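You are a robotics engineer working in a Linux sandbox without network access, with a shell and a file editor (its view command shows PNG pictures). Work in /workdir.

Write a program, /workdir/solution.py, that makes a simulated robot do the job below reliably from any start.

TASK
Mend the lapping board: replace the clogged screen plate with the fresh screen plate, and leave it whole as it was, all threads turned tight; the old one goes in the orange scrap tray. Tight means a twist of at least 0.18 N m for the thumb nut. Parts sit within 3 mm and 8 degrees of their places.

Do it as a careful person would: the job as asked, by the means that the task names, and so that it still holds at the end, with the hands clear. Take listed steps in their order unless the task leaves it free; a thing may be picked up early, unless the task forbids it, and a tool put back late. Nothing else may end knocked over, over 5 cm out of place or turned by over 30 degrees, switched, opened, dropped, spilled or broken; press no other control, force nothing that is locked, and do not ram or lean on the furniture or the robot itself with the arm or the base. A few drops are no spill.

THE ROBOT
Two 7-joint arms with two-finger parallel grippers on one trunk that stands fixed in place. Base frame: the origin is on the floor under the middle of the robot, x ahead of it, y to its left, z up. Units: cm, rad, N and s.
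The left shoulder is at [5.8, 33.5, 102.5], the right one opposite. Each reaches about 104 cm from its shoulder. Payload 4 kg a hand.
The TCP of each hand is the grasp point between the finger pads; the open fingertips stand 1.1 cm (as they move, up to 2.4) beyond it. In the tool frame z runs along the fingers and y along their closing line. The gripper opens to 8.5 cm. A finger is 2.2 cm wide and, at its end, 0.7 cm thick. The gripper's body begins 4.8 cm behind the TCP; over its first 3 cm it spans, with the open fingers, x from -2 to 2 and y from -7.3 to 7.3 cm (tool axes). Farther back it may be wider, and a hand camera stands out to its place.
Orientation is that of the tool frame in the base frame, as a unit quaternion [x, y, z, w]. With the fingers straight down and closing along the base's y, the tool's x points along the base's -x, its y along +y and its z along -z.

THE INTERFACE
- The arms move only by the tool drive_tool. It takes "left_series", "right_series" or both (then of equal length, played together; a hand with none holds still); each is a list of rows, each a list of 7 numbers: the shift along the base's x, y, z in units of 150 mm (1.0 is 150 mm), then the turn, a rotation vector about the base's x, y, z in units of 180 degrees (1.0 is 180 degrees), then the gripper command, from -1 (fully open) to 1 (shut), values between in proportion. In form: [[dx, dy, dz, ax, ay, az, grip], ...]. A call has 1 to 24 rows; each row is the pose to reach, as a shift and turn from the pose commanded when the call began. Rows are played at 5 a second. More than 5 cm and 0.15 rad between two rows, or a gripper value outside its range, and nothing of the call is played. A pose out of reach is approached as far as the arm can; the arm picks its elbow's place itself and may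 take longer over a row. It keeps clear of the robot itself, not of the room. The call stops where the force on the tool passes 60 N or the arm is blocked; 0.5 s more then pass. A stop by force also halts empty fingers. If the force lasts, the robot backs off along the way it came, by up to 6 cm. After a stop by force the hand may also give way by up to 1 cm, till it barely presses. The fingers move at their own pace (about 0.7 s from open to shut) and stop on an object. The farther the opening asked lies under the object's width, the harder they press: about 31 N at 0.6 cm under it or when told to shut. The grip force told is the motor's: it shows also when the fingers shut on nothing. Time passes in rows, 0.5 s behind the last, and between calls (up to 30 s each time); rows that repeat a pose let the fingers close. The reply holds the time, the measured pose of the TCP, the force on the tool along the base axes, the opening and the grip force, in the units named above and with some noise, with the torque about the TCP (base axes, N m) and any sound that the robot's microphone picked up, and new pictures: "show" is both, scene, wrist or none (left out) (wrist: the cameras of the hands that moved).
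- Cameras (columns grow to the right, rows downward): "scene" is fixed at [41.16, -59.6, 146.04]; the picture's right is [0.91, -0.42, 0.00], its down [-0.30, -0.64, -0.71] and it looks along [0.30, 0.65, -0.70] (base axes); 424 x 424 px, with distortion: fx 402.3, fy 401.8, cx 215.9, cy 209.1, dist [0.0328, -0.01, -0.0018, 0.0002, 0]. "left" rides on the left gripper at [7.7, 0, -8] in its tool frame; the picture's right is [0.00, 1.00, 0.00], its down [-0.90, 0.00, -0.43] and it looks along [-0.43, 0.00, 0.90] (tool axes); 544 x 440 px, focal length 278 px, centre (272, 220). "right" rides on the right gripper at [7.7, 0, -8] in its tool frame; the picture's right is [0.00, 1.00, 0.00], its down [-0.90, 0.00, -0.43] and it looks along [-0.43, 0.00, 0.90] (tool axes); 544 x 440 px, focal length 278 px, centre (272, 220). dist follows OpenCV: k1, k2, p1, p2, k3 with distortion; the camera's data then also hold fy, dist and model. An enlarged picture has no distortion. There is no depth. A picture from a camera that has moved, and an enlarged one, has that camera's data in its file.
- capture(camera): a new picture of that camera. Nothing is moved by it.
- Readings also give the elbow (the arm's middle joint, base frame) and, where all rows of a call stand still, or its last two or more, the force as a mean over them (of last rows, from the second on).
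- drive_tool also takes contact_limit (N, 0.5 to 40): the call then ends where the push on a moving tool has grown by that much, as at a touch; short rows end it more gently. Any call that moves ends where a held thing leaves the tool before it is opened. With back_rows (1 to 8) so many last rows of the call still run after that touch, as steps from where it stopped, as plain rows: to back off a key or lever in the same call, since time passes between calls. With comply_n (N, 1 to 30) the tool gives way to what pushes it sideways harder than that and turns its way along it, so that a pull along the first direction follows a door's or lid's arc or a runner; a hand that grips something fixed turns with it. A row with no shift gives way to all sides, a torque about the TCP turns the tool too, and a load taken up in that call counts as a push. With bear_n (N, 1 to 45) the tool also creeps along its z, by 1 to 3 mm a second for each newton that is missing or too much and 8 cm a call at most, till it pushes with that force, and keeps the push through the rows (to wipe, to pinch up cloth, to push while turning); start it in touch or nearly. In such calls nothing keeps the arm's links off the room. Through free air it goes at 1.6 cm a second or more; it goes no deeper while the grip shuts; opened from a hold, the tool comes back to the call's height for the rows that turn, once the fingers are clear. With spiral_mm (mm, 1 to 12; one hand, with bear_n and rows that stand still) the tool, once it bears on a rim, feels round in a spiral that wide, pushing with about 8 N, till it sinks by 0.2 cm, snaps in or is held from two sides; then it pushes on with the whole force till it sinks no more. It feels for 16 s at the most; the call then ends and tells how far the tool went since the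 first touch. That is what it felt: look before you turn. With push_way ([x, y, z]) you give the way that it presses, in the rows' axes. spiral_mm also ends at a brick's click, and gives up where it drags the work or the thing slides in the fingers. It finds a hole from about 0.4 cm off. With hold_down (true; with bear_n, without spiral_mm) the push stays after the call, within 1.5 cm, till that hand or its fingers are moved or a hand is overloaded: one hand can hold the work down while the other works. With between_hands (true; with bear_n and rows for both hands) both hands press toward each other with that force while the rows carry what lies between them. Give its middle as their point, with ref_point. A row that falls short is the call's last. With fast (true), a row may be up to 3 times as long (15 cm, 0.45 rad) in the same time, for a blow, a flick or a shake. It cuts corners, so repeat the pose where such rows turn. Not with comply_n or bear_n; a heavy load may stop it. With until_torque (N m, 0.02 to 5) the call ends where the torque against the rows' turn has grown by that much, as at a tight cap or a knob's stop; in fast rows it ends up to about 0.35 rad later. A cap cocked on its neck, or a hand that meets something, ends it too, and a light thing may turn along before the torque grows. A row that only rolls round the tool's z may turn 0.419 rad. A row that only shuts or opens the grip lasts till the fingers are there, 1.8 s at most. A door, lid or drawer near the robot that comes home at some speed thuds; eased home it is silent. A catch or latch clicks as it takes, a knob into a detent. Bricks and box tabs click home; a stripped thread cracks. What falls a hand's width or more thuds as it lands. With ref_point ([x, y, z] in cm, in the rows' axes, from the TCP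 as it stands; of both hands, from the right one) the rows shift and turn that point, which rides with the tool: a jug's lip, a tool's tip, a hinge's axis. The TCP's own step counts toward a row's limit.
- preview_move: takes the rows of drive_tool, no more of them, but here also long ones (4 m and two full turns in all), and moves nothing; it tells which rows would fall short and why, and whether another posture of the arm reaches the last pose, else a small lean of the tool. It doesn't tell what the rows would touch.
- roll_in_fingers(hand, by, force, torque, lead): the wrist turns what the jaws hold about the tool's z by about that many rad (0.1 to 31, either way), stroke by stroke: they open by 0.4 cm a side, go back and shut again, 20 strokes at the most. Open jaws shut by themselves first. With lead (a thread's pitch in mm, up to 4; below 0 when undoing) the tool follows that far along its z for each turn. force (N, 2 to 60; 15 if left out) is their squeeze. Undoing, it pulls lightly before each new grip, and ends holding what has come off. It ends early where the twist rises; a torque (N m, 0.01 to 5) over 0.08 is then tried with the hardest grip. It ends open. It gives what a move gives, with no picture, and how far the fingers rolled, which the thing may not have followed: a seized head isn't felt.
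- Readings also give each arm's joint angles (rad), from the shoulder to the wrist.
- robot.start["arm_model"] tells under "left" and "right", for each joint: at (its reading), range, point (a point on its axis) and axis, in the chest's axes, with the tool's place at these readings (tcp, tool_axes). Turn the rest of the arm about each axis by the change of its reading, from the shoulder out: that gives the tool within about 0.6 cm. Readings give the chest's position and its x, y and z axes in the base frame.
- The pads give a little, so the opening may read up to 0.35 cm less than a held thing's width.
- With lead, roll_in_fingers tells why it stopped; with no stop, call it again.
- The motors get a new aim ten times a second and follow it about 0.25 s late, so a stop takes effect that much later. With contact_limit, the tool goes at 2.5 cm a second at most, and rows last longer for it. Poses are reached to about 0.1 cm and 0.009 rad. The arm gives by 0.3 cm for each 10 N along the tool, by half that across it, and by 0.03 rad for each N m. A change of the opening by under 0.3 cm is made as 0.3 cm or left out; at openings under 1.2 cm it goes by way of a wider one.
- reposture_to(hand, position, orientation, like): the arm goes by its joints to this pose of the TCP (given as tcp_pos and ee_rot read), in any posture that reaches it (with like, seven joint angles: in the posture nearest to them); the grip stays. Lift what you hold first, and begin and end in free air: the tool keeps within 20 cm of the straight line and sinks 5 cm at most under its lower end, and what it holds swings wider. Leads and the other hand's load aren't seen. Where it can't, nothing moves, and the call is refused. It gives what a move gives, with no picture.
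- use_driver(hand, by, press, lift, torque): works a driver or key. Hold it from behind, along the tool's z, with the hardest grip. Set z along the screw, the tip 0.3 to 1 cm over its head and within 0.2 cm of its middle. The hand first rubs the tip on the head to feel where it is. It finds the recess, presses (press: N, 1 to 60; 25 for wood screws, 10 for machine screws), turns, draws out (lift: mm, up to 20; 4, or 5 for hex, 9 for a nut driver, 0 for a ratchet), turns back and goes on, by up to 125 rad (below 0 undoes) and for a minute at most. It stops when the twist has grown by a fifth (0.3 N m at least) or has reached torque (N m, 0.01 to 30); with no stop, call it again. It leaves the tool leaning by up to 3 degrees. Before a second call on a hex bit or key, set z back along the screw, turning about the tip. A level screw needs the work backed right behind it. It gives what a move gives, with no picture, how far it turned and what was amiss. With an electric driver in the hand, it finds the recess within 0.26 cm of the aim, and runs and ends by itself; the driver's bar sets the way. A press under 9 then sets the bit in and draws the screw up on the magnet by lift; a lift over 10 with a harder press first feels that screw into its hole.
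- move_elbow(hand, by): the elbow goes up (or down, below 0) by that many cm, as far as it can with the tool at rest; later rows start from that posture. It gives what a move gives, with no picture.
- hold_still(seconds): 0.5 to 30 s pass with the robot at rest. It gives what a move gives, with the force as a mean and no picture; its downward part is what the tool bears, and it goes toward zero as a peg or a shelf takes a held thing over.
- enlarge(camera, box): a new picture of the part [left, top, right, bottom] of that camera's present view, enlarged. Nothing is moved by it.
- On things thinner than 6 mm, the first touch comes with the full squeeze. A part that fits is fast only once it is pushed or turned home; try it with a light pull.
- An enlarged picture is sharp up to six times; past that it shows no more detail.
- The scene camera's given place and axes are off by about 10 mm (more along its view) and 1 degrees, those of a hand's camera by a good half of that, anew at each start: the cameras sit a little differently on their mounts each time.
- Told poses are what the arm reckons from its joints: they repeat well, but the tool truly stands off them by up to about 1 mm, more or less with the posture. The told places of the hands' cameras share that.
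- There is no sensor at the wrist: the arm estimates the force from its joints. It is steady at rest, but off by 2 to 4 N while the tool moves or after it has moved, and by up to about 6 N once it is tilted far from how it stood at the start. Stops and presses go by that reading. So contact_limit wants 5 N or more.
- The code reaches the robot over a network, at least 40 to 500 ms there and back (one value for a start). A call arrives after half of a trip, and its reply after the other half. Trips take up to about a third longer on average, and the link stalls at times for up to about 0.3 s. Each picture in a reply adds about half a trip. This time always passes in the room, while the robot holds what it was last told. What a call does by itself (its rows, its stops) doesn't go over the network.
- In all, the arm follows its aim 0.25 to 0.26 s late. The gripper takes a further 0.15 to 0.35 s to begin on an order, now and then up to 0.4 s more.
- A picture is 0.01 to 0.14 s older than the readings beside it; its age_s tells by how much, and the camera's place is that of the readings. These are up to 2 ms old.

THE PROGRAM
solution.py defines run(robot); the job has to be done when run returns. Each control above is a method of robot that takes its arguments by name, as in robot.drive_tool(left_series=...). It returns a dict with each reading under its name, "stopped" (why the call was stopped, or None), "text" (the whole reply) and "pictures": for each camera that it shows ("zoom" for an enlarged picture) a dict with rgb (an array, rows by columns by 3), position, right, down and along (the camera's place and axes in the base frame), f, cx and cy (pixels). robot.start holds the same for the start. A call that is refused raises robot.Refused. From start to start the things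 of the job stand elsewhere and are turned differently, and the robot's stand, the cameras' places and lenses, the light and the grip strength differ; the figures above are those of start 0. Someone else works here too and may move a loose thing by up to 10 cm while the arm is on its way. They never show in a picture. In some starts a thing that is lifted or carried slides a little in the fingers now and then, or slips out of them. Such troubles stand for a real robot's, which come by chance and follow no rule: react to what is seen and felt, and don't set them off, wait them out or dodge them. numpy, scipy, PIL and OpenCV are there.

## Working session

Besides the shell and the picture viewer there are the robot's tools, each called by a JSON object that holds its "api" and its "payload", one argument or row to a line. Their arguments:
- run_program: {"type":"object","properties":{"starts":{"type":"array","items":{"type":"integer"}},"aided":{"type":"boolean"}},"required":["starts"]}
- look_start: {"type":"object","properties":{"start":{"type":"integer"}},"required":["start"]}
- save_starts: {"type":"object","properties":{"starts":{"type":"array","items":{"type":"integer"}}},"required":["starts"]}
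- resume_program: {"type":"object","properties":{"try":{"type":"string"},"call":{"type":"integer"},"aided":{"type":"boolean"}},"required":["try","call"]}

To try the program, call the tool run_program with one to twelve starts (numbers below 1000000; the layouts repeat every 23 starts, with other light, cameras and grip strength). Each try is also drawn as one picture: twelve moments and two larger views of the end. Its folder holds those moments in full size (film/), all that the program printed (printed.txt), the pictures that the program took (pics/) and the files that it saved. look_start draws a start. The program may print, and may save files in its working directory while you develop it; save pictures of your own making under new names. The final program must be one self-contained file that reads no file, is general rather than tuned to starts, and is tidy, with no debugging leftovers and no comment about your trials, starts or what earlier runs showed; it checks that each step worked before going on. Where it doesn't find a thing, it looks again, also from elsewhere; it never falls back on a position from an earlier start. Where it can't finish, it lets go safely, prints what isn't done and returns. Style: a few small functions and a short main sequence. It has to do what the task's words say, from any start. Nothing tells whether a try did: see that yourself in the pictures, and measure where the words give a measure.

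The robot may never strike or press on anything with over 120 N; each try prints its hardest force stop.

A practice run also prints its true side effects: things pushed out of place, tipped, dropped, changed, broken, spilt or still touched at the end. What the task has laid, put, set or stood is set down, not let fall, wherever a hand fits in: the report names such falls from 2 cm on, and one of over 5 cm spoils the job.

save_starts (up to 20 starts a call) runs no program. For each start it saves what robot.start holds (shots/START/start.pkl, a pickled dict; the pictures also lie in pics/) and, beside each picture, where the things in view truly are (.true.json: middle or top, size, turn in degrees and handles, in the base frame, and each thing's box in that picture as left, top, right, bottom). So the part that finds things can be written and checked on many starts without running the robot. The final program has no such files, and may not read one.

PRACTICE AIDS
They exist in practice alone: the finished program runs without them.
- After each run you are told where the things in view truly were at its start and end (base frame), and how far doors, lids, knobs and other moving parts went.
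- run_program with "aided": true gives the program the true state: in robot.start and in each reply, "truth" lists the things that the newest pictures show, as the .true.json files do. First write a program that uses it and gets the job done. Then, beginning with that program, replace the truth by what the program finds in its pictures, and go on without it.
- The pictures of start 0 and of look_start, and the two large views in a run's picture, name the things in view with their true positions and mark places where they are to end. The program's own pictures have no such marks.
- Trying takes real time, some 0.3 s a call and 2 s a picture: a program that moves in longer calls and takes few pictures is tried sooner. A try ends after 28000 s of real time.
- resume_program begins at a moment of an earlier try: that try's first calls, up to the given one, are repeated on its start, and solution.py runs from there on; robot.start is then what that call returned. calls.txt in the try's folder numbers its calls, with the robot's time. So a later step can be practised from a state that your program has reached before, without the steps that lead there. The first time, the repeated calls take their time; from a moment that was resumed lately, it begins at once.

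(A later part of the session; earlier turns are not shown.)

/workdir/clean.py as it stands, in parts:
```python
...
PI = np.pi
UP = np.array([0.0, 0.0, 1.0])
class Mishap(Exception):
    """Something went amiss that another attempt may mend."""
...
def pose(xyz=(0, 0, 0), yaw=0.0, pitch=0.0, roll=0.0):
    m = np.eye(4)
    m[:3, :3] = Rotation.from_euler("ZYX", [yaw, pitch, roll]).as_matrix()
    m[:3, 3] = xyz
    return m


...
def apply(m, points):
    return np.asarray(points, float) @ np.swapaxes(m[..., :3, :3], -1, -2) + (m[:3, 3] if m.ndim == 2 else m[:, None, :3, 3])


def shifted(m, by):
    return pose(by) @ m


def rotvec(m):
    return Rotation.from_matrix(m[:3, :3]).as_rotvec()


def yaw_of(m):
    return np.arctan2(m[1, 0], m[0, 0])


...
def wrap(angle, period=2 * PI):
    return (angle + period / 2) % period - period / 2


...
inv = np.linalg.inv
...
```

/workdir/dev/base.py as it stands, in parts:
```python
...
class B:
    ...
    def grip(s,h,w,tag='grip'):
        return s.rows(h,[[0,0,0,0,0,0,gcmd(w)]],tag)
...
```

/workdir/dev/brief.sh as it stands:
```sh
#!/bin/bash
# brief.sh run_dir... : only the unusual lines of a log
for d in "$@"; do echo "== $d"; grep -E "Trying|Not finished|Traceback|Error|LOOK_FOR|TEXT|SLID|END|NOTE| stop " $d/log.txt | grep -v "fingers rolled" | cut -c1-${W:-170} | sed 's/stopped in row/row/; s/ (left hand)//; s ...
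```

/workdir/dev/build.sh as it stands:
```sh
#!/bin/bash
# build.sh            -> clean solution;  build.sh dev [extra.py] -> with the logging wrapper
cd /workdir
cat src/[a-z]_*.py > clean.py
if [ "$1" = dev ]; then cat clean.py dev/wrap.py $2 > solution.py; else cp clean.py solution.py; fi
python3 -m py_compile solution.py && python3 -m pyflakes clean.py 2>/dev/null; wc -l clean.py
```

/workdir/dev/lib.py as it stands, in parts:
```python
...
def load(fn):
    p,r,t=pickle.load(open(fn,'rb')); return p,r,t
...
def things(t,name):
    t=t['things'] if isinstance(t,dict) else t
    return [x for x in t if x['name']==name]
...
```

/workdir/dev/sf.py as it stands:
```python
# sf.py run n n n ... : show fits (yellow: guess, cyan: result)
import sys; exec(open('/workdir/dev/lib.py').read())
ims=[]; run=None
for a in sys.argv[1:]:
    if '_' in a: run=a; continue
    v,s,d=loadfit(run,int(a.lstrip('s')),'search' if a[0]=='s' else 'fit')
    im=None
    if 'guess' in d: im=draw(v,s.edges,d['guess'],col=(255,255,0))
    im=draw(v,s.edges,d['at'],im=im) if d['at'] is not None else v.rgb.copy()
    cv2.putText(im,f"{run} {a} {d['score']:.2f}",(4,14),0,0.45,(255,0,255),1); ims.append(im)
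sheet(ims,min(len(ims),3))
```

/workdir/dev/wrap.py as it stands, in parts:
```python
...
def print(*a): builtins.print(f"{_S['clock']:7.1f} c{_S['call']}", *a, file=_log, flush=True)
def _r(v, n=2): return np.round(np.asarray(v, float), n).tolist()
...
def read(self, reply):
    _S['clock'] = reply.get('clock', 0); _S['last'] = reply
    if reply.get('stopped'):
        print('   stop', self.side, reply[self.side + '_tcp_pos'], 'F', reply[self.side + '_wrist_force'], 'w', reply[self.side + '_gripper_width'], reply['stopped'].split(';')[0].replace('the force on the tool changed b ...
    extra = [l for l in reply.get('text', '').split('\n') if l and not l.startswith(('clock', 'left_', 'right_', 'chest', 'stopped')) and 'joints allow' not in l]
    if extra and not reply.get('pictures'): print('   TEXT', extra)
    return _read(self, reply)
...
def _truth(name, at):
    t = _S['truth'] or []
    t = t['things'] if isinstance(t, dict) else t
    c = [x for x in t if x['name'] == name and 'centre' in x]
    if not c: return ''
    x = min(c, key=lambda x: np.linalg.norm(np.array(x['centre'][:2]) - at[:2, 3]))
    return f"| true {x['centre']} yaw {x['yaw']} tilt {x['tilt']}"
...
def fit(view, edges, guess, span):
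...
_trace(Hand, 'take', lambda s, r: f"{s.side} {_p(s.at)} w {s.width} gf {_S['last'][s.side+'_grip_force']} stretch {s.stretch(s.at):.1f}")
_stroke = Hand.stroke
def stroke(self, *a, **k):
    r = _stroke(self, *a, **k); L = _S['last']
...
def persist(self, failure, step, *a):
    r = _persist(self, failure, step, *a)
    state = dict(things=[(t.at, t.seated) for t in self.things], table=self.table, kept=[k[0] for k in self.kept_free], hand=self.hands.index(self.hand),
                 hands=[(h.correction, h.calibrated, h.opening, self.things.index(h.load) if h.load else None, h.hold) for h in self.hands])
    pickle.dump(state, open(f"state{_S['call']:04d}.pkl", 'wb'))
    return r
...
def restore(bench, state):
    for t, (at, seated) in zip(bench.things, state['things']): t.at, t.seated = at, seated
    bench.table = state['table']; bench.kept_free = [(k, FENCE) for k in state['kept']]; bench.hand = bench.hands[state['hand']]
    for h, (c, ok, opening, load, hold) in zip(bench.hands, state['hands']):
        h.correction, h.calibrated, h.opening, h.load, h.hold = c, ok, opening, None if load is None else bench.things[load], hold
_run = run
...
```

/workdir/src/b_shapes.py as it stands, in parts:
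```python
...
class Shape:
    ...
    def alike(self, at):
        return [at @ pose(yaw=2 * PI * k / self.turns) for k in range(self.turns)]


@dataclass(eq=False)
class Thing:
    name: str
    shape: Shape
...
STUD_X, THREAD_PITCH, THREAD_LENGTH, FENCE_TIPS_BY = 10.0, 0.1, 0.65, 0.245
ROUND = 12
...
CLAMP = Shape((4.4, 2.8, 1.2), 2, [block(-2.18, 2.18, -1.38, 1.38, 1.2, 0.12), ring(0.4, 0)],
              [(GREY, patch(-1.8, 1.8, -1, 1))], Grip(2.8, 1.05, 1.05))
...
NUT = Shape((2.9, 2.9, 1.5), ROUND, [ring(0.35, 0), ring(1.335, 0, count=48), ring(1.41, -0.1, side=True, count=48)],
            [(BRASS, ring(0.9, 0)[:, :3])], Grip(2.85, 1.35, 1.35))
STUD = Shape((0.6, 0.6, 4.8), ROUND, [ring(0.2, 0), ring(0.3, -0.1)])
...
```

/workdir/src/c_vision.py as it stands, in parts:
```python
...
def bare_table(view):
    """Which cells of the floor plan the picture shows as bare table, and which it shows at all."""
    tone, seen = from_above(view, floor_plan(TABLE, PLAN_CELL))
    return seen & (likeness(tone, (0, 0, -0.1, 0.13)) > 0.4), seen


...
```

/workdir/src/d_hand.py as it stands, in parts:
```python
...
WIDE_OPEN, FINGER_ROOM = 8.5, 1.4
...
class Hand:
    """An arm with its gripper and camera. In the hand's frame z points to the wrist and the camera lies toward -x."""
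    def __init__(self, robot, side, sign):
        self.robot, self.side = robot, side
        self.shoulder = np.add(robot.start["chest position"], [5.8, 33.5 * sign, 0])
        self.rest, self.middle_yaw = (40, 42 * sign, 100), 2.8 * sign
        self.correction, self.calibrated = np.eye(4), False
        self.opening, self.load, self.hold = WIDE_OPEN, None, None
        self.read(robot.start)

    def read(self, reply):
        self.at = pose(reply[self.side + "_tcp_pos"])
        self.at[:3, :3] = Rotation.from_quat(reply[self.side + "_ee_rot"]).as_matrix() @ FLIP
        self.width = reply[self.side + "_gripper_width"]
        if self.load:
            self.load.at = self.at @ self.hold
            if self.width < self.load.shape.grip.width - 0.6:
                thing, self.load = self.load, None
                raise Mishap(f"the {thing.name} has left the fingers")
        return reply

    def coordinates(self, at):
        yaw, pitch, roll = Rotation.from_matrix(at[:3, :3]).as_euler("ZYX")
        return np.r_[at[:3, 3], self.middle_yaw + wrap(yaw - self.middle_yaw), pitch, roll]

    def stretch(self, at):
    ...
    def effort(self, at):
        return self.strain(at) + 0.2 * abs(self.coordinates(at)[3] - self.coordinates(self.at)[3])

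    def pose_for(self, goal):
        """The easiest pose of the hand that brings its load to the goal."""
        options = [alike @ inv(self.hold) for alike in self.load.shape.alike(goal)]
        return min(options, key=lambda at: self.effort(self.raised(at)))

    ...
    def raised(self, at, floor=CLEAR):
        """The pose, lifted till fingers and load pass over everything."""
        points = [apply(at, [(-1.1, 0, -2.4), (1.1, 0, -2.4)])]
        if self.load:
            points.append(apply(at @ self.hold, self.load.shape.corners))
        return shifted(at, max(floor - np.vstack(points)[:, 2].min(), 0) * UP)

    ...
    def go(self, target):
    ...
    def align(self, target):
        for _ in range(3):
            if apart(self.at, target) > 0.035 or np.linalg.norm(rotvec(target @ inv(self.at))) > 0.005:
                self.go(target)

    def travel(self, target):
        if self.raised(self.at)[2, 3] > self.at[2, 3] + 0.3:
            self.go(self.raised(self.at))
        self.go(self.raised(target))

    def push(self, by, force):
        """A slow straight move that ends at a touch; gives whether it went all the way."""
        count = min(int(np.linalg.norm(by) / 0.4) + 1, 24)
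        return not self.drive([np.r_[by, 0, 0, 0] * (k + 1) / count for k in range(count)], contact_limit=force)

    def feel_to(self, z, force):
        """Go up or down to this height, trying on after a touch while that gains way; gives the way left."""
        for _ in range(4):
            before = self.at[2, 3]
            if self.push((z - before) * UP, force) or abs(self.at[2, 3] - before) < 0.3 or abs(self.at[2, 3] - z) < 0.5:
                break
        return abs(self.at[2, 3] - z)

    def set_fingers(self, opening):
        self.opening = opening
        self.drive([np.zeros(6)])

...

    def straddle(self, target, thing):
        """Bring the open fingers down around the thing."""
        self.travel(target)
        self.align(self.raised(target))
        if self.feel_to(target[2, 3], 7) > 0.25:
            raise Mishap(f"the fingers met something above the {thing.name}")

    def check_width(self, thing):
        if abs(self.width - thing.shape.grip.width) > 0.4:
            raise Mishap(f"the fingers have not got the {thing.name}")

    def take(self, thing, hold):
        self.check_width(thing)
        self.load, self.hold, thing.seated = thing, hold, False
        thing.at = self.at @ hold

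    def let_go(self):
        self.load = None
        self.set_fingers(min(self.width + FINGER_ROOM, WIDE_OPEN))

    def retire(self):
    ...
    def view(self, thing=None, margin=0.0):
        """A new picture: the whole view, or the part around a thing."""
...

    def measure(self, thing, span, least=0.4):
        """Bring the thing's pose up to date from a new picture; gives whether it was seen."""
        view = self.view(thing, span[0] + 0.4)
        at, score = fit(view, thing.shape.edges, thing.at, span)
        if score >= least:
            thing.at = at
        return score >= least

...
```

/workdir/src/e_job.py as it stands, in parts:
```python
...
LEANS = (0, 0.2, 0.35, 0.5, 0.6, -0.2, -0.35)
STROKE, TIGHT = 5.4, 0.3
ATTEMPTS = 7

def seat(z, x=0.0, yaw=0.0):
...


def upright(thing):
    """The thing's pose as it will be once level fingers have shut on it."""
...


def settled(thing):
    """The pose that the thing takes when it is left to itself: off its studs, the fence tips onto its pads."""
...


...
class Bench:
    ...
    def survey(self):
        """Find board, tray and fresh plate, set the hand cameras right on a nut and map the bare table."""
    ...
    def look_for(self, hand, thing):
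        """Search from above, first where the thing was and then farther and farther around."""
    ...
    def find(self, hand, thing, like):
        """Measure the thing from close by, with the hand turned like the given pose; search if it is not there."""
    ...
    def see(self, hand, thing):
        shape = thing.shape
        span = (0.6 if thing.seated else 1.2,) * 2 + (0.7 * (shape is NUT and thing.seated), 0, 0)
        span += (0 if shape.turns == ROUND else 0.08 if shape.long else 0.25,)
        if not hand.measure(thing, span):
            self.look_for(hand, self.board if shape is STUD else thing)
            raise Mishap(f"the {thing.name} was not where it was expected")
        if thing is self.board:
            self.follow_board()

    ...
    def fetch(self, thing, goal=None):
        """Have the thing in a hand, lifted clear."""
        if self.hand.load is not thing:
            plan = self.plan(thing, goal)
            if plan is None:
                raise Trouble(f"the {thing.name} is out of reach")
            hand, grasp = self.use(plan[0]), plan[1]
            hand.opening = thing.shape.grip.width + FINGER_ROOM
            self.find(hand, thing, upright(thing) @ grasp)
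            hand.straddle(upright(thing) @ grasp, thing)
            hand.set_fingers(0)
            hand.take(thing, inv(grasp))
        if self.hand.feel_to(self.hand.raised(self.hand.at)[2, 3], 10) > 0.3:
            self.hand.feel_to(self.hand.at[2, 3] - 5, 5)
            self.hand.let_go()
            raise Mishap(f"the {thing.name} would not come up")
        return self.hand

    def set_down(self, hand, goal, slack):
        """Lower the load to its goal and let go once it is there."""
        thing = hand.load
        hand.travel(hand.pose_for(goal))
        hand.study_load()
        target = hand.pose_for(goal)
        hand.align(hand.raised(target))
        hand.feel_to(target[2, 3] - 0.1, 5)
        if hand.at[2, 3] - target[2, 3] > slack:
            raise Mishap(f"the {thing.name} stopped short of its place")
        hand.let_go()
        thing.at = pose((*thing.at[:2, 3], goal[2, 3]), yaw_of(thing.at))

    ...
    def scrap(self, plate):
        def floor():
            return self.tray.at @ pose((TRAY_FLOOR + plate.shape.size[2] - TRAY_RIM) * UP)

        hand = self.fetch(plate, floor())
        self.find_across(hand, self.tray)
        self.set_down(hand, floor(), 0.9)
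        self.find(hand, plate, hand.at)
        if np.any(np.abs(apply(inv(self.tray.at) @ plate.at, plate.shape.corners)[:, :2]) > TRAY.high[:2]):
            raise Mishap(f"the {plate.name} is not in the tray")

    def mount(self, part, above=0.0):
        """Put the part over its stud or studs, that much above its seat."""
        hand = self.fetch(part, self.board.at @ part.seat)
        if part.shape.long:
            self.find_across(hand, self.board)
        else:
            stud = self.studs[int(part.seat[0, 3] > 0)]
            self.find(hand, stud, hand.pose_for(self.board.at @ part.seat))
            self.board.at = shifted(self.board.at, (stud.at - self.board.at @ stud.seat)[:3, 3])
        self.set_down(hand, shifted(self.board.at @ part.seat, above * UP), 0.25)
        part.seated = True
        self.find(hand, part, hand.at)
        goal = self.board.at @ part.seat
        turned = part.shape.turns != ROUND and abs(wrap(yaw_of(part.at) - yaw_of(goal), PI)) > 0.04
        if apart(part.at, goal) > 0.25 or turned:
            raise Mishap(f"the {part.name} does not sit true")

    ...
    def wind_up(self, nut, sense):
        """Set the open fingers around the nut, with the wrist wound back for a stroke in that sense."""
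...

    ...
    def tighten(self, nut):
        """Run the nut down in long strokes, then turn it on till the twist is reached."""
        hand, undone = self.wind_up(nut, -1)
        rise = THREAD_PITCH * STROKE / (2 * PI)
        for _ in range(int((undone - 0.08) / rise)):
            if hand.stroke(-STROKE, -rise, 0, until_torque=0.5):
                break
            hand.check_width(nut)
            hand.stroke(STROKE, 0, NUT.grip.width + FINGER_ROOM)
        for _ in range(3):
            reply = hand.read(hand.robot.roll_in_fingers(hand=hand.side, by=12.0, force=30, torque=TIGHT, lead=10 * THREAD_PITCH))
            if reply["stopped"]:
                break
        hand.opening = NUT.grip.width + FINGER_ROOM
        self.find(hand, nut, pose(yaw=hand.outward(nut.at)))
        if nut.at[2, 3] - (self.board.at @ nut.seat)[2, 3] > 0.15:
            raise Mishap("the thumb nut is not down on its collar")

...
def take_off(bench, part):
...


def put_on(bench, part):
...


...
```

```bash
cd /workdir
python3 - <<'EOF'
p='src/d_hand.py'; s=open(p).read()
def rep(a,b):
    global s
    assert s.count(a)==1,(a,s.count(a)); s=s.replace(a,b)
rep('''        self.opening, self.load, self.hold = WIDE_OPEN, None, None
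''','''        self.opening, self.load, self.hold, self.bias = WIDE_OPEN, None, None, None
''')
rep('''        self.width = reply[self.side + "_gripper_width"]
''','''        self.width = reply[self.side + "_gripper_width"]
        wound = self.middle_yaw - np.sign(self.middle_yaw) * reply[self.side + "_joint angles"][6]
        self.yaw = wound + wrap(yaw_of(self.at) - wound)
''')
rep('''        yaw, pitch, roll = Rotation.from_matrix(at[:3, :3]).as_euler("ZYX")
        return np.r_[at[:3, 3], self.middle_yaw + wrap(yaw - self.middle_yaw), pitch, roll]
''','''        """Place, yaw, pitch and roll, with the yaw counted so that the wrist can turn there."""
        yaw, pitch, roll = Rotation.from_matrix(at[:3, :3]).as_euler("ZYX")
        near = self.yaw if abs(wrap(yaw - self.yaw)) < 0.2 else self.middle_yaw
        return np.r_[at[:3, 3], near + wrap(yaw - near), pitch, roll]
''')
rep('''abs(self.coordinates(at)[3] - self.coordinates(self.at)[3])''','''abs(self.coordinates(at)[3] - self.yaw)''')
rep('''    def feel_to(self, z, force):
        """Go up or down to this height, trying on after a touch while that gains way; gives the way left."""
        for _ in range(4):
            before = self.at[2, 3]
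            if self.push((z - before) * UP, force) or abs(self.at[2, 3] - before) < 0.3 or abs(self.at[2, 3] - z) < 0.5:
                break
        return abs(self.at[2, 3] - z)
''','''    def feel_to(self, z, force, beyond=0.0):
        """Go up or down to this height, trying on after a touch while that gains way; gives how far above it ends."""
        for _ in range(4):
            before = self.at[2, 3]
            arrived = self.push((z - beyond - before) * UP, force)
            if arrived or abs(self.at[2, 3] - before) < 0.3 or abs(self.at[2, 3] - z) < 0.2:
                break
        return self.at[2, 3] - z

    def lower(self, target, slack, feelers):
        """Lower the load till it stands at its goal; where it catches on the way, try again a little aside."""
        hover = self.raised(target)[2, 3] - target[2, 3]
        for aside in feelers:
            above = shifted(target, aside + hover * UP)
            self.go(above)
            self.align(above)
            gap = self.feel_to(target[2, 3], 5, beyond=0.9)
            if gap < -0.6:
                raise Mishap(f"the {self.load.name} found nothing to stand on")
            if gap < slack:
                return
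            hover = gap + 0.3
        raise Mishap(f"the {self.load.name} stopped short of its place")
''')
rep('''    def take(self, thing, hold):
        self.check_width(thing)
        self.load, self.hold, thing.seated = thing, hold, False
        thing.at = self.at @ hold
''','''    def take(self, thing, hold):
        """Note the thing as held, and how it looks in the fingers while its place there is still known."""
        self.check_width(thing)
        thing.at = self.at @ hold
        seen = self.sight(thing, (0.8, 0.1, 0.5, 0, 0.1, 0.02))
        if seen is None or thing.shape.moved(seen, thing.at) > 0.6:
            raise Mishap(f"the {thing.name} lies amiss in the fingers")
        self.load, self.hold, self.bias, thing.seated = thing, hold, inv(seen) @ thing.at, False
''')
i=s.index('    def measure(self, thing, span')
s=s[:i]+'''    def sight(self, thing, span, least=0.4):
        """The thing's pose from a new picture, if it is seen near where it should be."""
        span = np.multiply(span, (1, 1, 1, 1, 1, thing.shape.turns != ROUND))
        at, score = fit(self.view(thing, span[0] + 0.4), thing.shape.edges, thing.at, span)
        return at if score >= least else None

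    def study_load(self):
        """See whether the load has slid in the fingers."""
        thing = self.load
        for span in ((0.8, 0.1, 0.5, 0, 0.15, 0.02), (2.0, 0.1, 1.2, 0, 0.5, 0.02)):
            seen = self.sight(thing, span)
            if seen is not None:
                if thing.shape.moved(seen @ self.bias, thing.at) > 0.12:
                    thing.at = seen @ self.bias
                    self.hold = inv(self.at) @ thing.at
                return
'''
open(p,'w').write(s)

p='src/b_shapes.py'; s=open(p).read()
rep('''        return [at @ pose(yaw=2 * PI * k / self.turns) for k in range(self.turns)]
''','''        return [at @ pose(yaw=2 * PI * k / self.turns) for k in range(self.turns)]

    def moved(self, a, b):
        """The longest way that a corner goes between two poses."""
        return np.linalg.norm(apply(a, self.corners) - apply(b, self.corners), axis=1).max()
''')
open(p,'w').write(s)

p='src/e_job.py'; s=open(p).read()
rep('''STROKE, TIGHT = 5.4, 0.3
''','''STROKE, TWISTS = 5.4, (0.3, 0.25, 0.21)
FEELERS = [(0, 0, 0)] + [(0.16 * np.cos(k * PI / 3), 0.16 * np.sin(k * PI / 3), 0) for k in (0, 3, 1, 4, 2, 5)]
''')
rep('''        span += (0 if shape.turns == ROUND else 0.08 if shape.long else 0.25,)
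        if not hand.measure(thing, span):
            self.look_for(hand, self.board if shape is STUD else thing)
            raise Mishap(f"the {thing.name} was not where it was expected")
        if thing is self.board:
''','''        at = hand.sight(thing, span + (0.08 if shape.long else 0.25,))
        if at is None:
            self.look_for(hand, self.board if shape is STUD else thing)
            raise Mishap(f"the {thing.name} was not where it was expected")
        thing.at = at
        if thing is self.board:
''')
rep('''            hand.straddle(upright(thing) @ grasp, thing)
            hand.set_fingers(0)
            hand.take(thing, inv(grasp))
        if self.hand.feel_to(self.hand.raised(self.hand.at)[2, 3], 10) > 0.3:
''','''            target = upright(thing) @ grasp
            hand.straddle(target, thing)
            hand.set_fingers(0)
            hand.take(thing, shifted(inv(grasp), (inv(hand.at) @ target)[:3, 3] * (1, 0, 1)))
        if self.hand.feel_to(self.hand.raised(self.hand.at)[2, 3], 10) < -0.3:
''')
rep('''    def set_down(self, hand, goal, slack):
        """Lower the load to its goal and let go once it is there."""
        thing = hand.load
        hand.travel(hand.pose_for(goal))
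        hand.study_load()
        target = hand.pose_for(goal)
        hand.align(hand.raised(target))
        hand.feel_to(target[2, 3] - 0.1, 5)
        if hand.at[2, 3] - target[2, 3] > slack:
            raise Mishap(f"the {thing.name} stopped short of its place")
        hand.let_go()
''','''    def set_down(self, hand, goal, slack, feelers=FEELERS[:1], nudge=None):
        """Lower the load to its goal and let go once it stands there."""
        thing = hand.load
        hand.travel(hand.pose_for(goal))
        hand.study_load()
        hand.lower(hand.pose_for(goal), slack, np.dot(feelers, goal[:3, :3].T))
        if nudge is not None:
            hand.push(nudge, 5)
        hand.let_go()
''')
rep('''        self.find(hand, plate, hand.at)
''','''        self.find(hand, plate, hand.at)
        self.see(hand, self.tray)
''')
rep('''        self.set_down(hand, shifted(self.board.at @ part.seat, above * UP), 0.25)
''','''        # The rail of the fence just fits between the clamps, so they are set as far apart as their holes allow.
        outward = 0.2 * np.sign(part.seat[0, 3]) * self.board.at[:3, 0] if part.shape is CLAMP else None
        self.set_down(hand, shifted(self.board.at @ part.seat, above * UP), 0.3 if above else 0.6, FEELERS, outward)
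''')
rep('''        for _ in range(int((undone - 0.08) / rise)):''','''        for _ in range(min(int(undone / rise), 6)):''')
rep('''        for _ in range(3):
            reply = hand.read(hand.robot.roll_in_fingers(hand=hand.side, by=12.0, force=30, torque=TIGHT, lead=10 * THREAD_PITCH))
            if reply["stopped"]:
                break
        hand.opening = NUT.grip.width + FINGER_ROOM
        self.find(hand, nut, pose(yaw=hand.outward(nut.at)))
        if nut.at[2, 3] - (self.board.at @ nut.seat)[2, 3] > 0.15:
            raise Mishap("the thumb nut is not down on its collar")
''','''        hand.screw(18, TWISTS[0])
        reached = any(hand.screw(3, twist) for twist in TWISTS)
        self.find(hand, nut, pose(yaw=hand.outward(nut.at)))
        if nut.at[2, 3] - (self.board.at @ nut.seat)[2, 3] > 0.15 or not reached:
            raise Mishap("the thumb nut is not tight on its collar")
''')
open(p,'w').write(s)
p='src/d_hand.py'; s=open(p).read()
rep('''    def straddle(self, target, thing):''','''    def screw(self, angle, twist):
        """Turn what lies between the fingers down its thread; gives whether the twist (N m) was reached."""
        reply = self.robot.roll_in_fingers(hand=self.side, by=angle, force=30, torque=twist, lead=10 * THREAD_PITCH)
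        self.read(reply)
        self.opening = self.width
        return "torque" in (reply["stopped"] or "")

    def straddle(self, target, thing):''')
open(p,'w').write(s)

p='dev/wrap.py'; s=open(p).read()
rep('''_stroke = Hand.stroke
''','''_study = Hand.study_load
def study_load(self):
    h = self.hold; _study(self)
    if h is not self.hold:
        d = inv(h) @ self.hold; print('SLID', self.load.name, 'hand-frame', _r((self.hold - h)[:3, 3]), _r(np.degrees(rotvec(d)), 1))
Hand.study_load = study_load
_stroke = Hand.stroke
''')
rep('''self.things.index(h.load) if h.load else None, h.hold)''','''self.things.index(h.load) if h.load else None, (h.hold, h.bias))''')
rep('''h.opening, h.load, h.hold = c''','''h.opening, h.load, (h.hold, h.bias) = c''')
open(p,'w').write(s)
EOF
grep -n "measure(" src/*.py; dev/build.sh dev
```

```text
1019 clean.py
```

```bash
cd /workdir; python3 - <<'EOF'
p='src/d_hand.py'; s=open(p).read()
def rep(a,b):
    global s
    assert s.count(a)==1,(a,s.count(a)); s=s.replace(a,b)
rep('''        """Note the thing as held, and how it looks in the fingers while its place there is still known."""
        self.check_width(thing)
        thing.at = self.at @ hold
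        seen = self.sight(thing, (0.8, 0.1, 0.5, 0, 0.1, 0.02))
        if seen is None or thing.shape.moved(seen, thing.at) > 0.6:
            raise Mishap(f"the {thing.name} lies amiss in the fingers")
        self.load, self.hold, self.bias, thing.seated = thing, hold, inv(seen) @ thing.at, False
''','''        """Note the thing as held, and how it looks while its place is still known; gives whether it looks right."""
        self.check_width(thing)
        self.load, self.hold, thing.at, thing.seated = thing, hold, self.at @ hold, False
        seen = self.sight(thing, (0.8, 0.1, 0.5, 0, 0.1, 0.02))
        right = seen is not None and thing.shape.moved(seen, thing.at) < 0.7
        self.bias = inv(seen) @ thing.at if right else np.eye(4)
        return right
''')
open(p,'w').write(s)
p='src/e_job.py'; s=open(p).read()
rep('''            hand.take(thing, shifted(inv(grasp), (inv(hand.at) @ target)[:3, 3] * (1, 0, 1)))
''','''            if not hand.take(thing, shifted(inv(grasp), (inv(hand.at) @ target)[:3, 3] * (1, 0, 1))):
                hand.let_go()
                raise Mishap(f"the {thing.name} lies amiss in the fingers")
''')
open(p,'w').write(s)
EOF
cat > dev/x3.py <<'EOF'
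def mend(bench):
    bench.survey()
    take_off(bench, bench.nuts[0])
    take_off(bench, bench.collars[0])
    put_on(bench, bench.collars[0])
    put_on(bench, bench.nuts[0])
    hand, nut = bench.hand, bench.nuts[0]
    bench.wind_up(nut, -1)
    for torque in (0.36, 0.45, 0.6):
        hand.screw(1.0, torque)
        hand.robot.capture(camera=hand.side)
        print('NOTE', torque, _truth('thumb nut', nut.at))
EOF
dev/build.sh dev dev/x3.py
```

```text
1021 clean.py
```

{"api": "run_program", "payload": {
  "starts": [8],
  "aided": true
}}

```text
start 8: the program ran to its end; ended at 548 s after 194 calls; force stops 0; side effects: none; picture: runs/016_start8/film.png
truly, at the start (base frame, cm): lapping board middle [58.8, 6.4, 77.5], turned -94.0 degrees; fresh screen plate middle [63.9, 25.4, 75.6], turned -3.0 degrees; guide fence middle [58.8, 6.4, 78.0], turned -94.0 degrees; screen clamp middle [59.5, 16.4, 77.6], turned -94.0 degrees; nylon collar middle [59.5, 16.4, 79.4], turned -94.0 degrees; screen clamp middle [58.1, -3.6, 77.6], turned -94.0 degrees; nylon collar middle [58.1, -3.6, 79.4], turned -94.0 degrees; thumb nut middle [59.5, 16.4, 80.5], turned -94.0 degrees; thumb nut middle [58.1, -3.6, 80.5], turned -94.0 degrees; clogged screen plate middle [58.8, 6.4, 76.6], turned -94.0 degrees; orange scrap tray top [69.5, -20.0, 74.4], turned -90.0 degrees; scrap tray middle [69.5, -20.0, 75.4], turned -90.0 degrees; plate rest middle [63.9, 25.4, 74.6], turned -93.0 degrees; wax band pattern middle [64.9, -38.7, 76.3], turned -90.0 degrees; wax signet pattern middle [69.5, -38.7, 76.4], turned -90.0 degrees; wax band pattern middle [64.9, -42.9, 76.3], turned -90.0 degrees
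truly, at the end (base frame, cm): lapping board middle [58.8, 6.4, 77.5], turned -94.0 degrees; fresh screen plate middle [63.9, 25.4, 75.6], turned -3.0 degrees; guide fence middle [58.8, 6.4, 78.0], turned -94.0 degrees; screen clamp middle [59.5, 16.4, 77.6], turned -94.0 degrees; nylon collar middle [59.5, 16.3, 79.4], turned -103.0 degrees; thumb nut middle [59.5, 16.4, 80.5], turned 20.0 degrees; thumb nut middle [58.1, -3.6, 80.5], turned -94.0 degrees; clogged screen plate middle [58.8, 6.4, 76.6], turned -94.0 degrees; orange scrap tray top [69.5, -20.0, 74.4], turned -90.0 degrees; wax band pattern middle [64.9, -42.9, 76.3], turned -90.0 degrees; wax band pattern middle [64.9, -38.7, 76.3], turned -90.0 degrees; wax band pattern middle [64.9, -47.1, 76.3], turned -90.0 degrees; wax band pattern middle [64.9, -51.3, 76.3], turned -90.0 degrees; wax signet pattern middle [69.5, -42.9, 76.4], turned -90.0 degrees; wax signet pattern middle [69.5, -38.7, 76.4], turned -90.0 degrees; wax signet pattern middle [69.5, -47.1, 76.4], turned -90.0 degrees
```

```bash
cd /workdir; grep -v -E "stroke|LET_GO|BOARD|search" runs/016_start8/log.txt | awk '$1>200' | cut -c1-180 | sed 's/ | true/ |/; s/stopped in row/row/'
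```

```text
  200.1 c61   spot thumb nut [69.0, 15.5, 75.5] [172.5, 0.0, 0.0]
  205.6 c63 Trying again: something lies on the chosen spot.
  205.6 c63 PARK ['thumb nut']
  207.2 c64   spot thumb nut [69.5, 10.0, 75.5] [150.0, 0.0, 0.0]
  208.9 c66 Trying again: something lies on the chosen spot.
  208.9 c66 PARK ['thumb nut']
  210.4 c67   spot thumb nut [72.5, 15.5, 75.5] [180.0, 0.0, 0.0]
  212.2 c69 Trying again: something lies on the chosen spot.
  212.2 c69 PARK ['thumb nut']
  213.8 c70   spot thumb nut [70.5, 34.5, 75.5] [157.5, 0.0, 0.0]
  218.2 c74   fit14 NUT 0.65 [70.64, 34.45, 83.74] [157.3, 0.3, 0.3] d=[-0.1, -0.01, -0.05] [-0.0, 0.5, -0.0] | [70.7, 34.5, 83.0] yaw 58.0 tilt 0
  230.5 c79    stop left [70.47, 34.44, 76.48] F [1.0, 0.9, 0.5] w 2.85 row 24 (left hand): contact
  231.9 c80   -> [70.47, 34.49, 76.48] [157.3, -0.4, 0.1]
  235.4 c83   fit15 NUT 0.78 [70.58, 34.4, 75.5] [157.3, 0.0, 0.0] d=[-0.11, -0.01, 0.0] [0.0, 0.0, -0.0] | [70.6, 34.4, 74.7] yaw 58.0 tilt 0
  235.4 c83 PARK ['nylon collar']
  238.3 c86   fit17 COLLAR 0.86 [59.35, 16.33, 79.8] [-3.8, 0.0, 0.0] d=[0.02, 0.01, 0.0] [0.0, 0.0, 0.0] | [59.5, 16.4, 79.4] yaw -94.0 tilt 0
  249.8 c92 TAKE ['nylon collar', '[-0.01, 0.0, -1.66] [-150.0, 0.0, 0.0]']
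  249.8 c93   fit18 COLLAR 0.70 [59.32, 16.36, 79.67] [-4.0, -1.6, 0.1] d=[-0.04, 0.02, -0.13] [0.0, -1.5, 0.0] | [59.4, 16.4, 79.4] yaw -94.0 tilt 0
  249.8 c93   -> left [59.35, 16.34, 81.46] [146.0, 0.1, -0.1] w 2.0 gf 36.8 stretch 57.0
  253.4 c94   spot nylon collar [60.0, 34.5, 74.8] [7.5, 0.0, 0.0]
  257.8 c98   fit19 COLLAR 0.66 [59.96, 34.51, 83.04] [7.5, -1.1, -0.0] d=[-0.05, 0.02, -0.13] [0.0, -1.3, -0.0] | [60.1, 34.5, 82.8] yaw -83.0 tilt 0
  265.8 c100    stop left [59.99, 34.45, 76.48] F [0.5, -0.7, 0.2] w 2.0 row 23 (left hand): contact
  267.2 c101   -> [60.01, 34.44, 76.48] [157.5, 0.2, -0.2]
  270.7 c104   fit20 COLLAR 0.68 [59.99, 34.44, 74.8] [7.5, 0.0, 0.0] d=[-0.01, -0.01, 0.0] [0.0, 0.0, -0.0] | [60.1, 34.5, 74.4] yaw -84.0 tilt 0
  270.7 c104 MOUNT ['nylon collar', 0.0]
  272.8 c106   fit21 COLLAR 0.66 [60.0, 34.44, 74.8] [7.5, 0.0, 0.0] d=[0.0, 0.0, 0.0] [0.0, 0.0, -0.0] | [60.1, 34.5, 74.4] yaw -84.0 tilt 0
  286.0 c112 TAKE ['nylon collar', '[0.12, 0.0, -1.72] [-150.0, 0.0, 0.0]']
  286.0 c113   fit22 COLLAR 0.68 [59.95, 34.43, 74.67] [7.5, -0.9, -0.1] d=[-0.04, 0.01, -0.13] [0.0, -1.1, -0.0] | [60.1, 34.5, 74.4] yaw -92.0 tilt 0
  286.0 c113   -> left [60.1, 34.38, 76.52] [157.5, -0.1, 0.1] w 1.96 gf 36.7 stretch 54.6
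  294.1 c117   fit24 STUD 0.81 [59.39, 16.32, 81.0] [-3.8, 0.0, 0.0] d=[0.03, 0.01, 0.0] [0.0, 0.0, -0.0] 
  297.1 c119   fit25 COLLAR 0.73 [59.37, 16.38, 82.98] [-3.6, -1.6, 0.0] d=[-0.0, -0.01, -0.09] [0.0, -1.6, 0.0] | [59.5, 16.4, 82.7] yaw -103.0 tilt 0
  306.9 c124    stop left [59.44, 16.26, 81.5] F [1.8, 0.7, 1.0] w 1.96 row 11 (left hand): contact
  308.4 c125   -> [59.44, 16.26, 81.5] [146.4, -0.1, 0.0]
  311.4 c129   fit27 COLLAR 0.84 [59.35, 16.33, 79.8] [-3.7, 0.0, 0.0] d=[0.02, -0.05, 0.0] [0.0, 0.0, -0.0] | [59.5, 16.3, 79.4] yaw -103.0 tilt 0
  311.4 c129 MOUNT ['thumb nut', 0.65]
  315.3 c131   fit28 NUT 0.77 [70.54, 34.41, 75.5] [157.3, 0.0, 0.0] d=[0.03, 0.01, 0.0] [0.0, 0.0, -0.0] | [70.6, 34.4, 74.7] yaw 58.0 tilt 0
  328.8 c137 TAKE ['thumb nut', '[0.01, 0.0, -1.01] [0.0, 0.0, 0.0]']
  328.8 c138   fit29 NUT 0.62 [70.56, 34.36, 75.45] [157.3, 0.0, -0.0] d=[-0.03, -0.0, -0.05] [-0.0, -0.1, 0.0] | [70.6, 34.4, 74.8] yaw 57.0 tilt 0
  328.8 c138   -> left [70.54, 34.37, 76.51] [157.3, 0.1, -0.0] w 2.85 gf 36.9 stretch 64.9
  337.2 c142   fit31 STUD 0.82 [59.35, 16.36, 81.0] [-3.7, 0.0, 0.0] d=[0.03, 0.01, 0.0] [0.0, 0.0, -0.0] 
  340.1 c144   fit32 NUT 0.62 [59.43, 16.32, 83.68] [146.4, -0.1, 0.1] d=[-0.06, -0.0, -0.02] [0.0, 0.2, -0.0] | [59.5, 16.4, 82.9] yaw 47.0 tilt 0
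  346.8 c147    stop left [59.4, 16.36, 82.88] F [1.0, -0.2, -0.8] w 2.85 row 7 (left hand): contact
  349.1 c148   -> [59.3, 16.33, 82.77] [146.4, -0.1, 0.1]
  352.1 c152   fit34 NUT 0.70 [59.35, 16.38, 81.82] [-3.8, 0.0, 0.0] d=[0.03, 0.02, 0.52] [0.0, 0.0, -0.0] | [59.5, 16.4, 81.1] yaw 44.0 tilt 0
  352.1 c152 TIGHTEN ['thumb nut']
  355.2 c155   fit36 NUT 0.70 [59.37, 16.38, 81.81] [-3.8, 0.0, 0.0] d=[0.02, 0.02, 0.51] [0.0, 0.0, -0.0] | [59.5, 16.4, 81.1] yaw 44.0 tilt 0
  478.2 c172    stop left [59.39, 16.37, 82.17] F [0.8, 0.7, -0.9] w 4.22 the twist at the wrist rose to the torque asked for
  490.9 c173    stop left [59.39, 16.4, 82.16] F [1.5, 0.6, -1.1] w 4.22 the twist at the wrist rose to the torque asked for
  495.6 c177   fit38 NUT 0.66 [59.39, 16.34, 81.24] [-3.8, 0.0, 0.0] d=[0.03, 0.02, -0.06] [0.0, 0.0, 0.0] | [59.5, 16.4, 80.5] yaw 22.0 tilt 0
  498.3 c180   fit40 NUT 0.67 [59.37, 16.35, 81.2] [-3.8, 0.0, 0.0] d=[0.02, 0.02, -0.1] [0.0, 0.0, 0.0] | [59.5, 16.4, 80.5] yaw 22.0 tilt 0
  524.6 c186    stop left [59.38, 16.39, 82.2] F [1.1, 0.6, -0.2] w 4.33 the twist at the wrist rose to the torque asked for
  524.6 c187 NOTE 0.36 | [59.5, 16.4, 80.5] yaw 21.0 tilt 0
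  533.2 c189 NOTE 0.45 | [59.5, 16.4, 80.5] yaw 21.0 tilt 0
  541.6 c191 NOTE 0.6 | [59.5, 16.4, 80.5] yaw 20.0 tilt 0
  541.6 c191 The board is mended.
  548.0 c194 END
```

```bash
cd /workdir; ls runs/016_start8/pics | grep -v json | sed -n '15,24p' | tr '\n' ' '; cat dev/mont.py | head -20
```

```text
039_zoom.png 042_zoom.png 044_zoom.png 047_zoom.png 048_zoom.png 081_zoom.png 084_left.png 088_left.png 091_left.png 094_left.png import sys,numpy as np
from PIL import Image
# mont.py out cols [r] files...
out=sys.argv[1]; cols=int(sys.argv[2]); fs=sys.argv[3:]
rot=False; sc=1
while fs[0] in('r','h'):
    if fs[0]=='r': rot=True
    else: sc=0.6
    fs=fs[1:]
ims=[Image.open(f).convert('RGB') for f in fs]
if rot: ims=[i.rotate(180) for i in ims]
if sc!=1: ims=[i.resize((int(i.width*sc),int(i.height*sc)),Image.LANCZOS) for i in ims]
w=max(i.width for i in ims); h=max(i.height for i in ims)
M=Image.new('RGB',(w*cols,h*((len(ims)+cols-1)//cols)))
for k,i in enumerate(ims): M.paste(i,(k%cols*w,k//cols*h))
M.save(out)
```

```bash
cd /workdir; P=runs/016_start8/pics; python3 dev/mont.py m.png 4 h $P/084_left.png $P/088_left.png $P/091_left.png $P/094_left.png
```

```text
(no output)
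```

View /workdir/m.png

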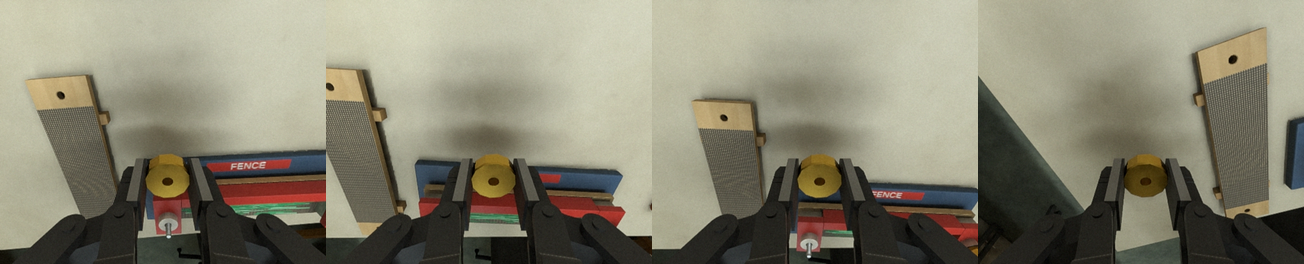

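```bash
cd /workdir; cat > dev/ed.py <<'EOF'
class F:
    def __init__(self,p): self.p='/workdir/'+p; self.s=open(self.p).read()
    def __enter__(self): return self
    def __exit__(self,t,*a):
        if t is None: open(self.p,'w').write(self.s)
    def __call__(self,a,b):
        assert self.s.count(a)==1,(a,self.s.count(a)); self.s=self.s.replace(a,b)
    def between(self,a,b,new):
        i=self.s.index(a); j=self.s.index(b,i) if b else len(self.s); self.s=self.s[:i]+new+self.s[j:]
EOF
PYTHONPATH=dev python3 - <<'EOF'
from ed import F
with F('src/e_job.py') as r:
    r.between('''        hand.travel(hand.pose_for(spot))
        bare, seen''','''        thing.at = settled(thing)
''','''        try:
            self.set_down(hand, spot, 0.5)
        except Mishap:
            if hand.load:
                self.kept_free.append((spot, thing.shape))
            raise
''')
    r('bare_table(view)[0] for','bare_table(view) for')
with F('src/c_vision.py') as r:
    r('''as bare table, and which it shows at all."""''','''as bare table."""''')
    r('''> 0.4), seen
''','''> 0.4)
''')
EOF
dev/build.sh dev
```

```text
1019 clean.py
```

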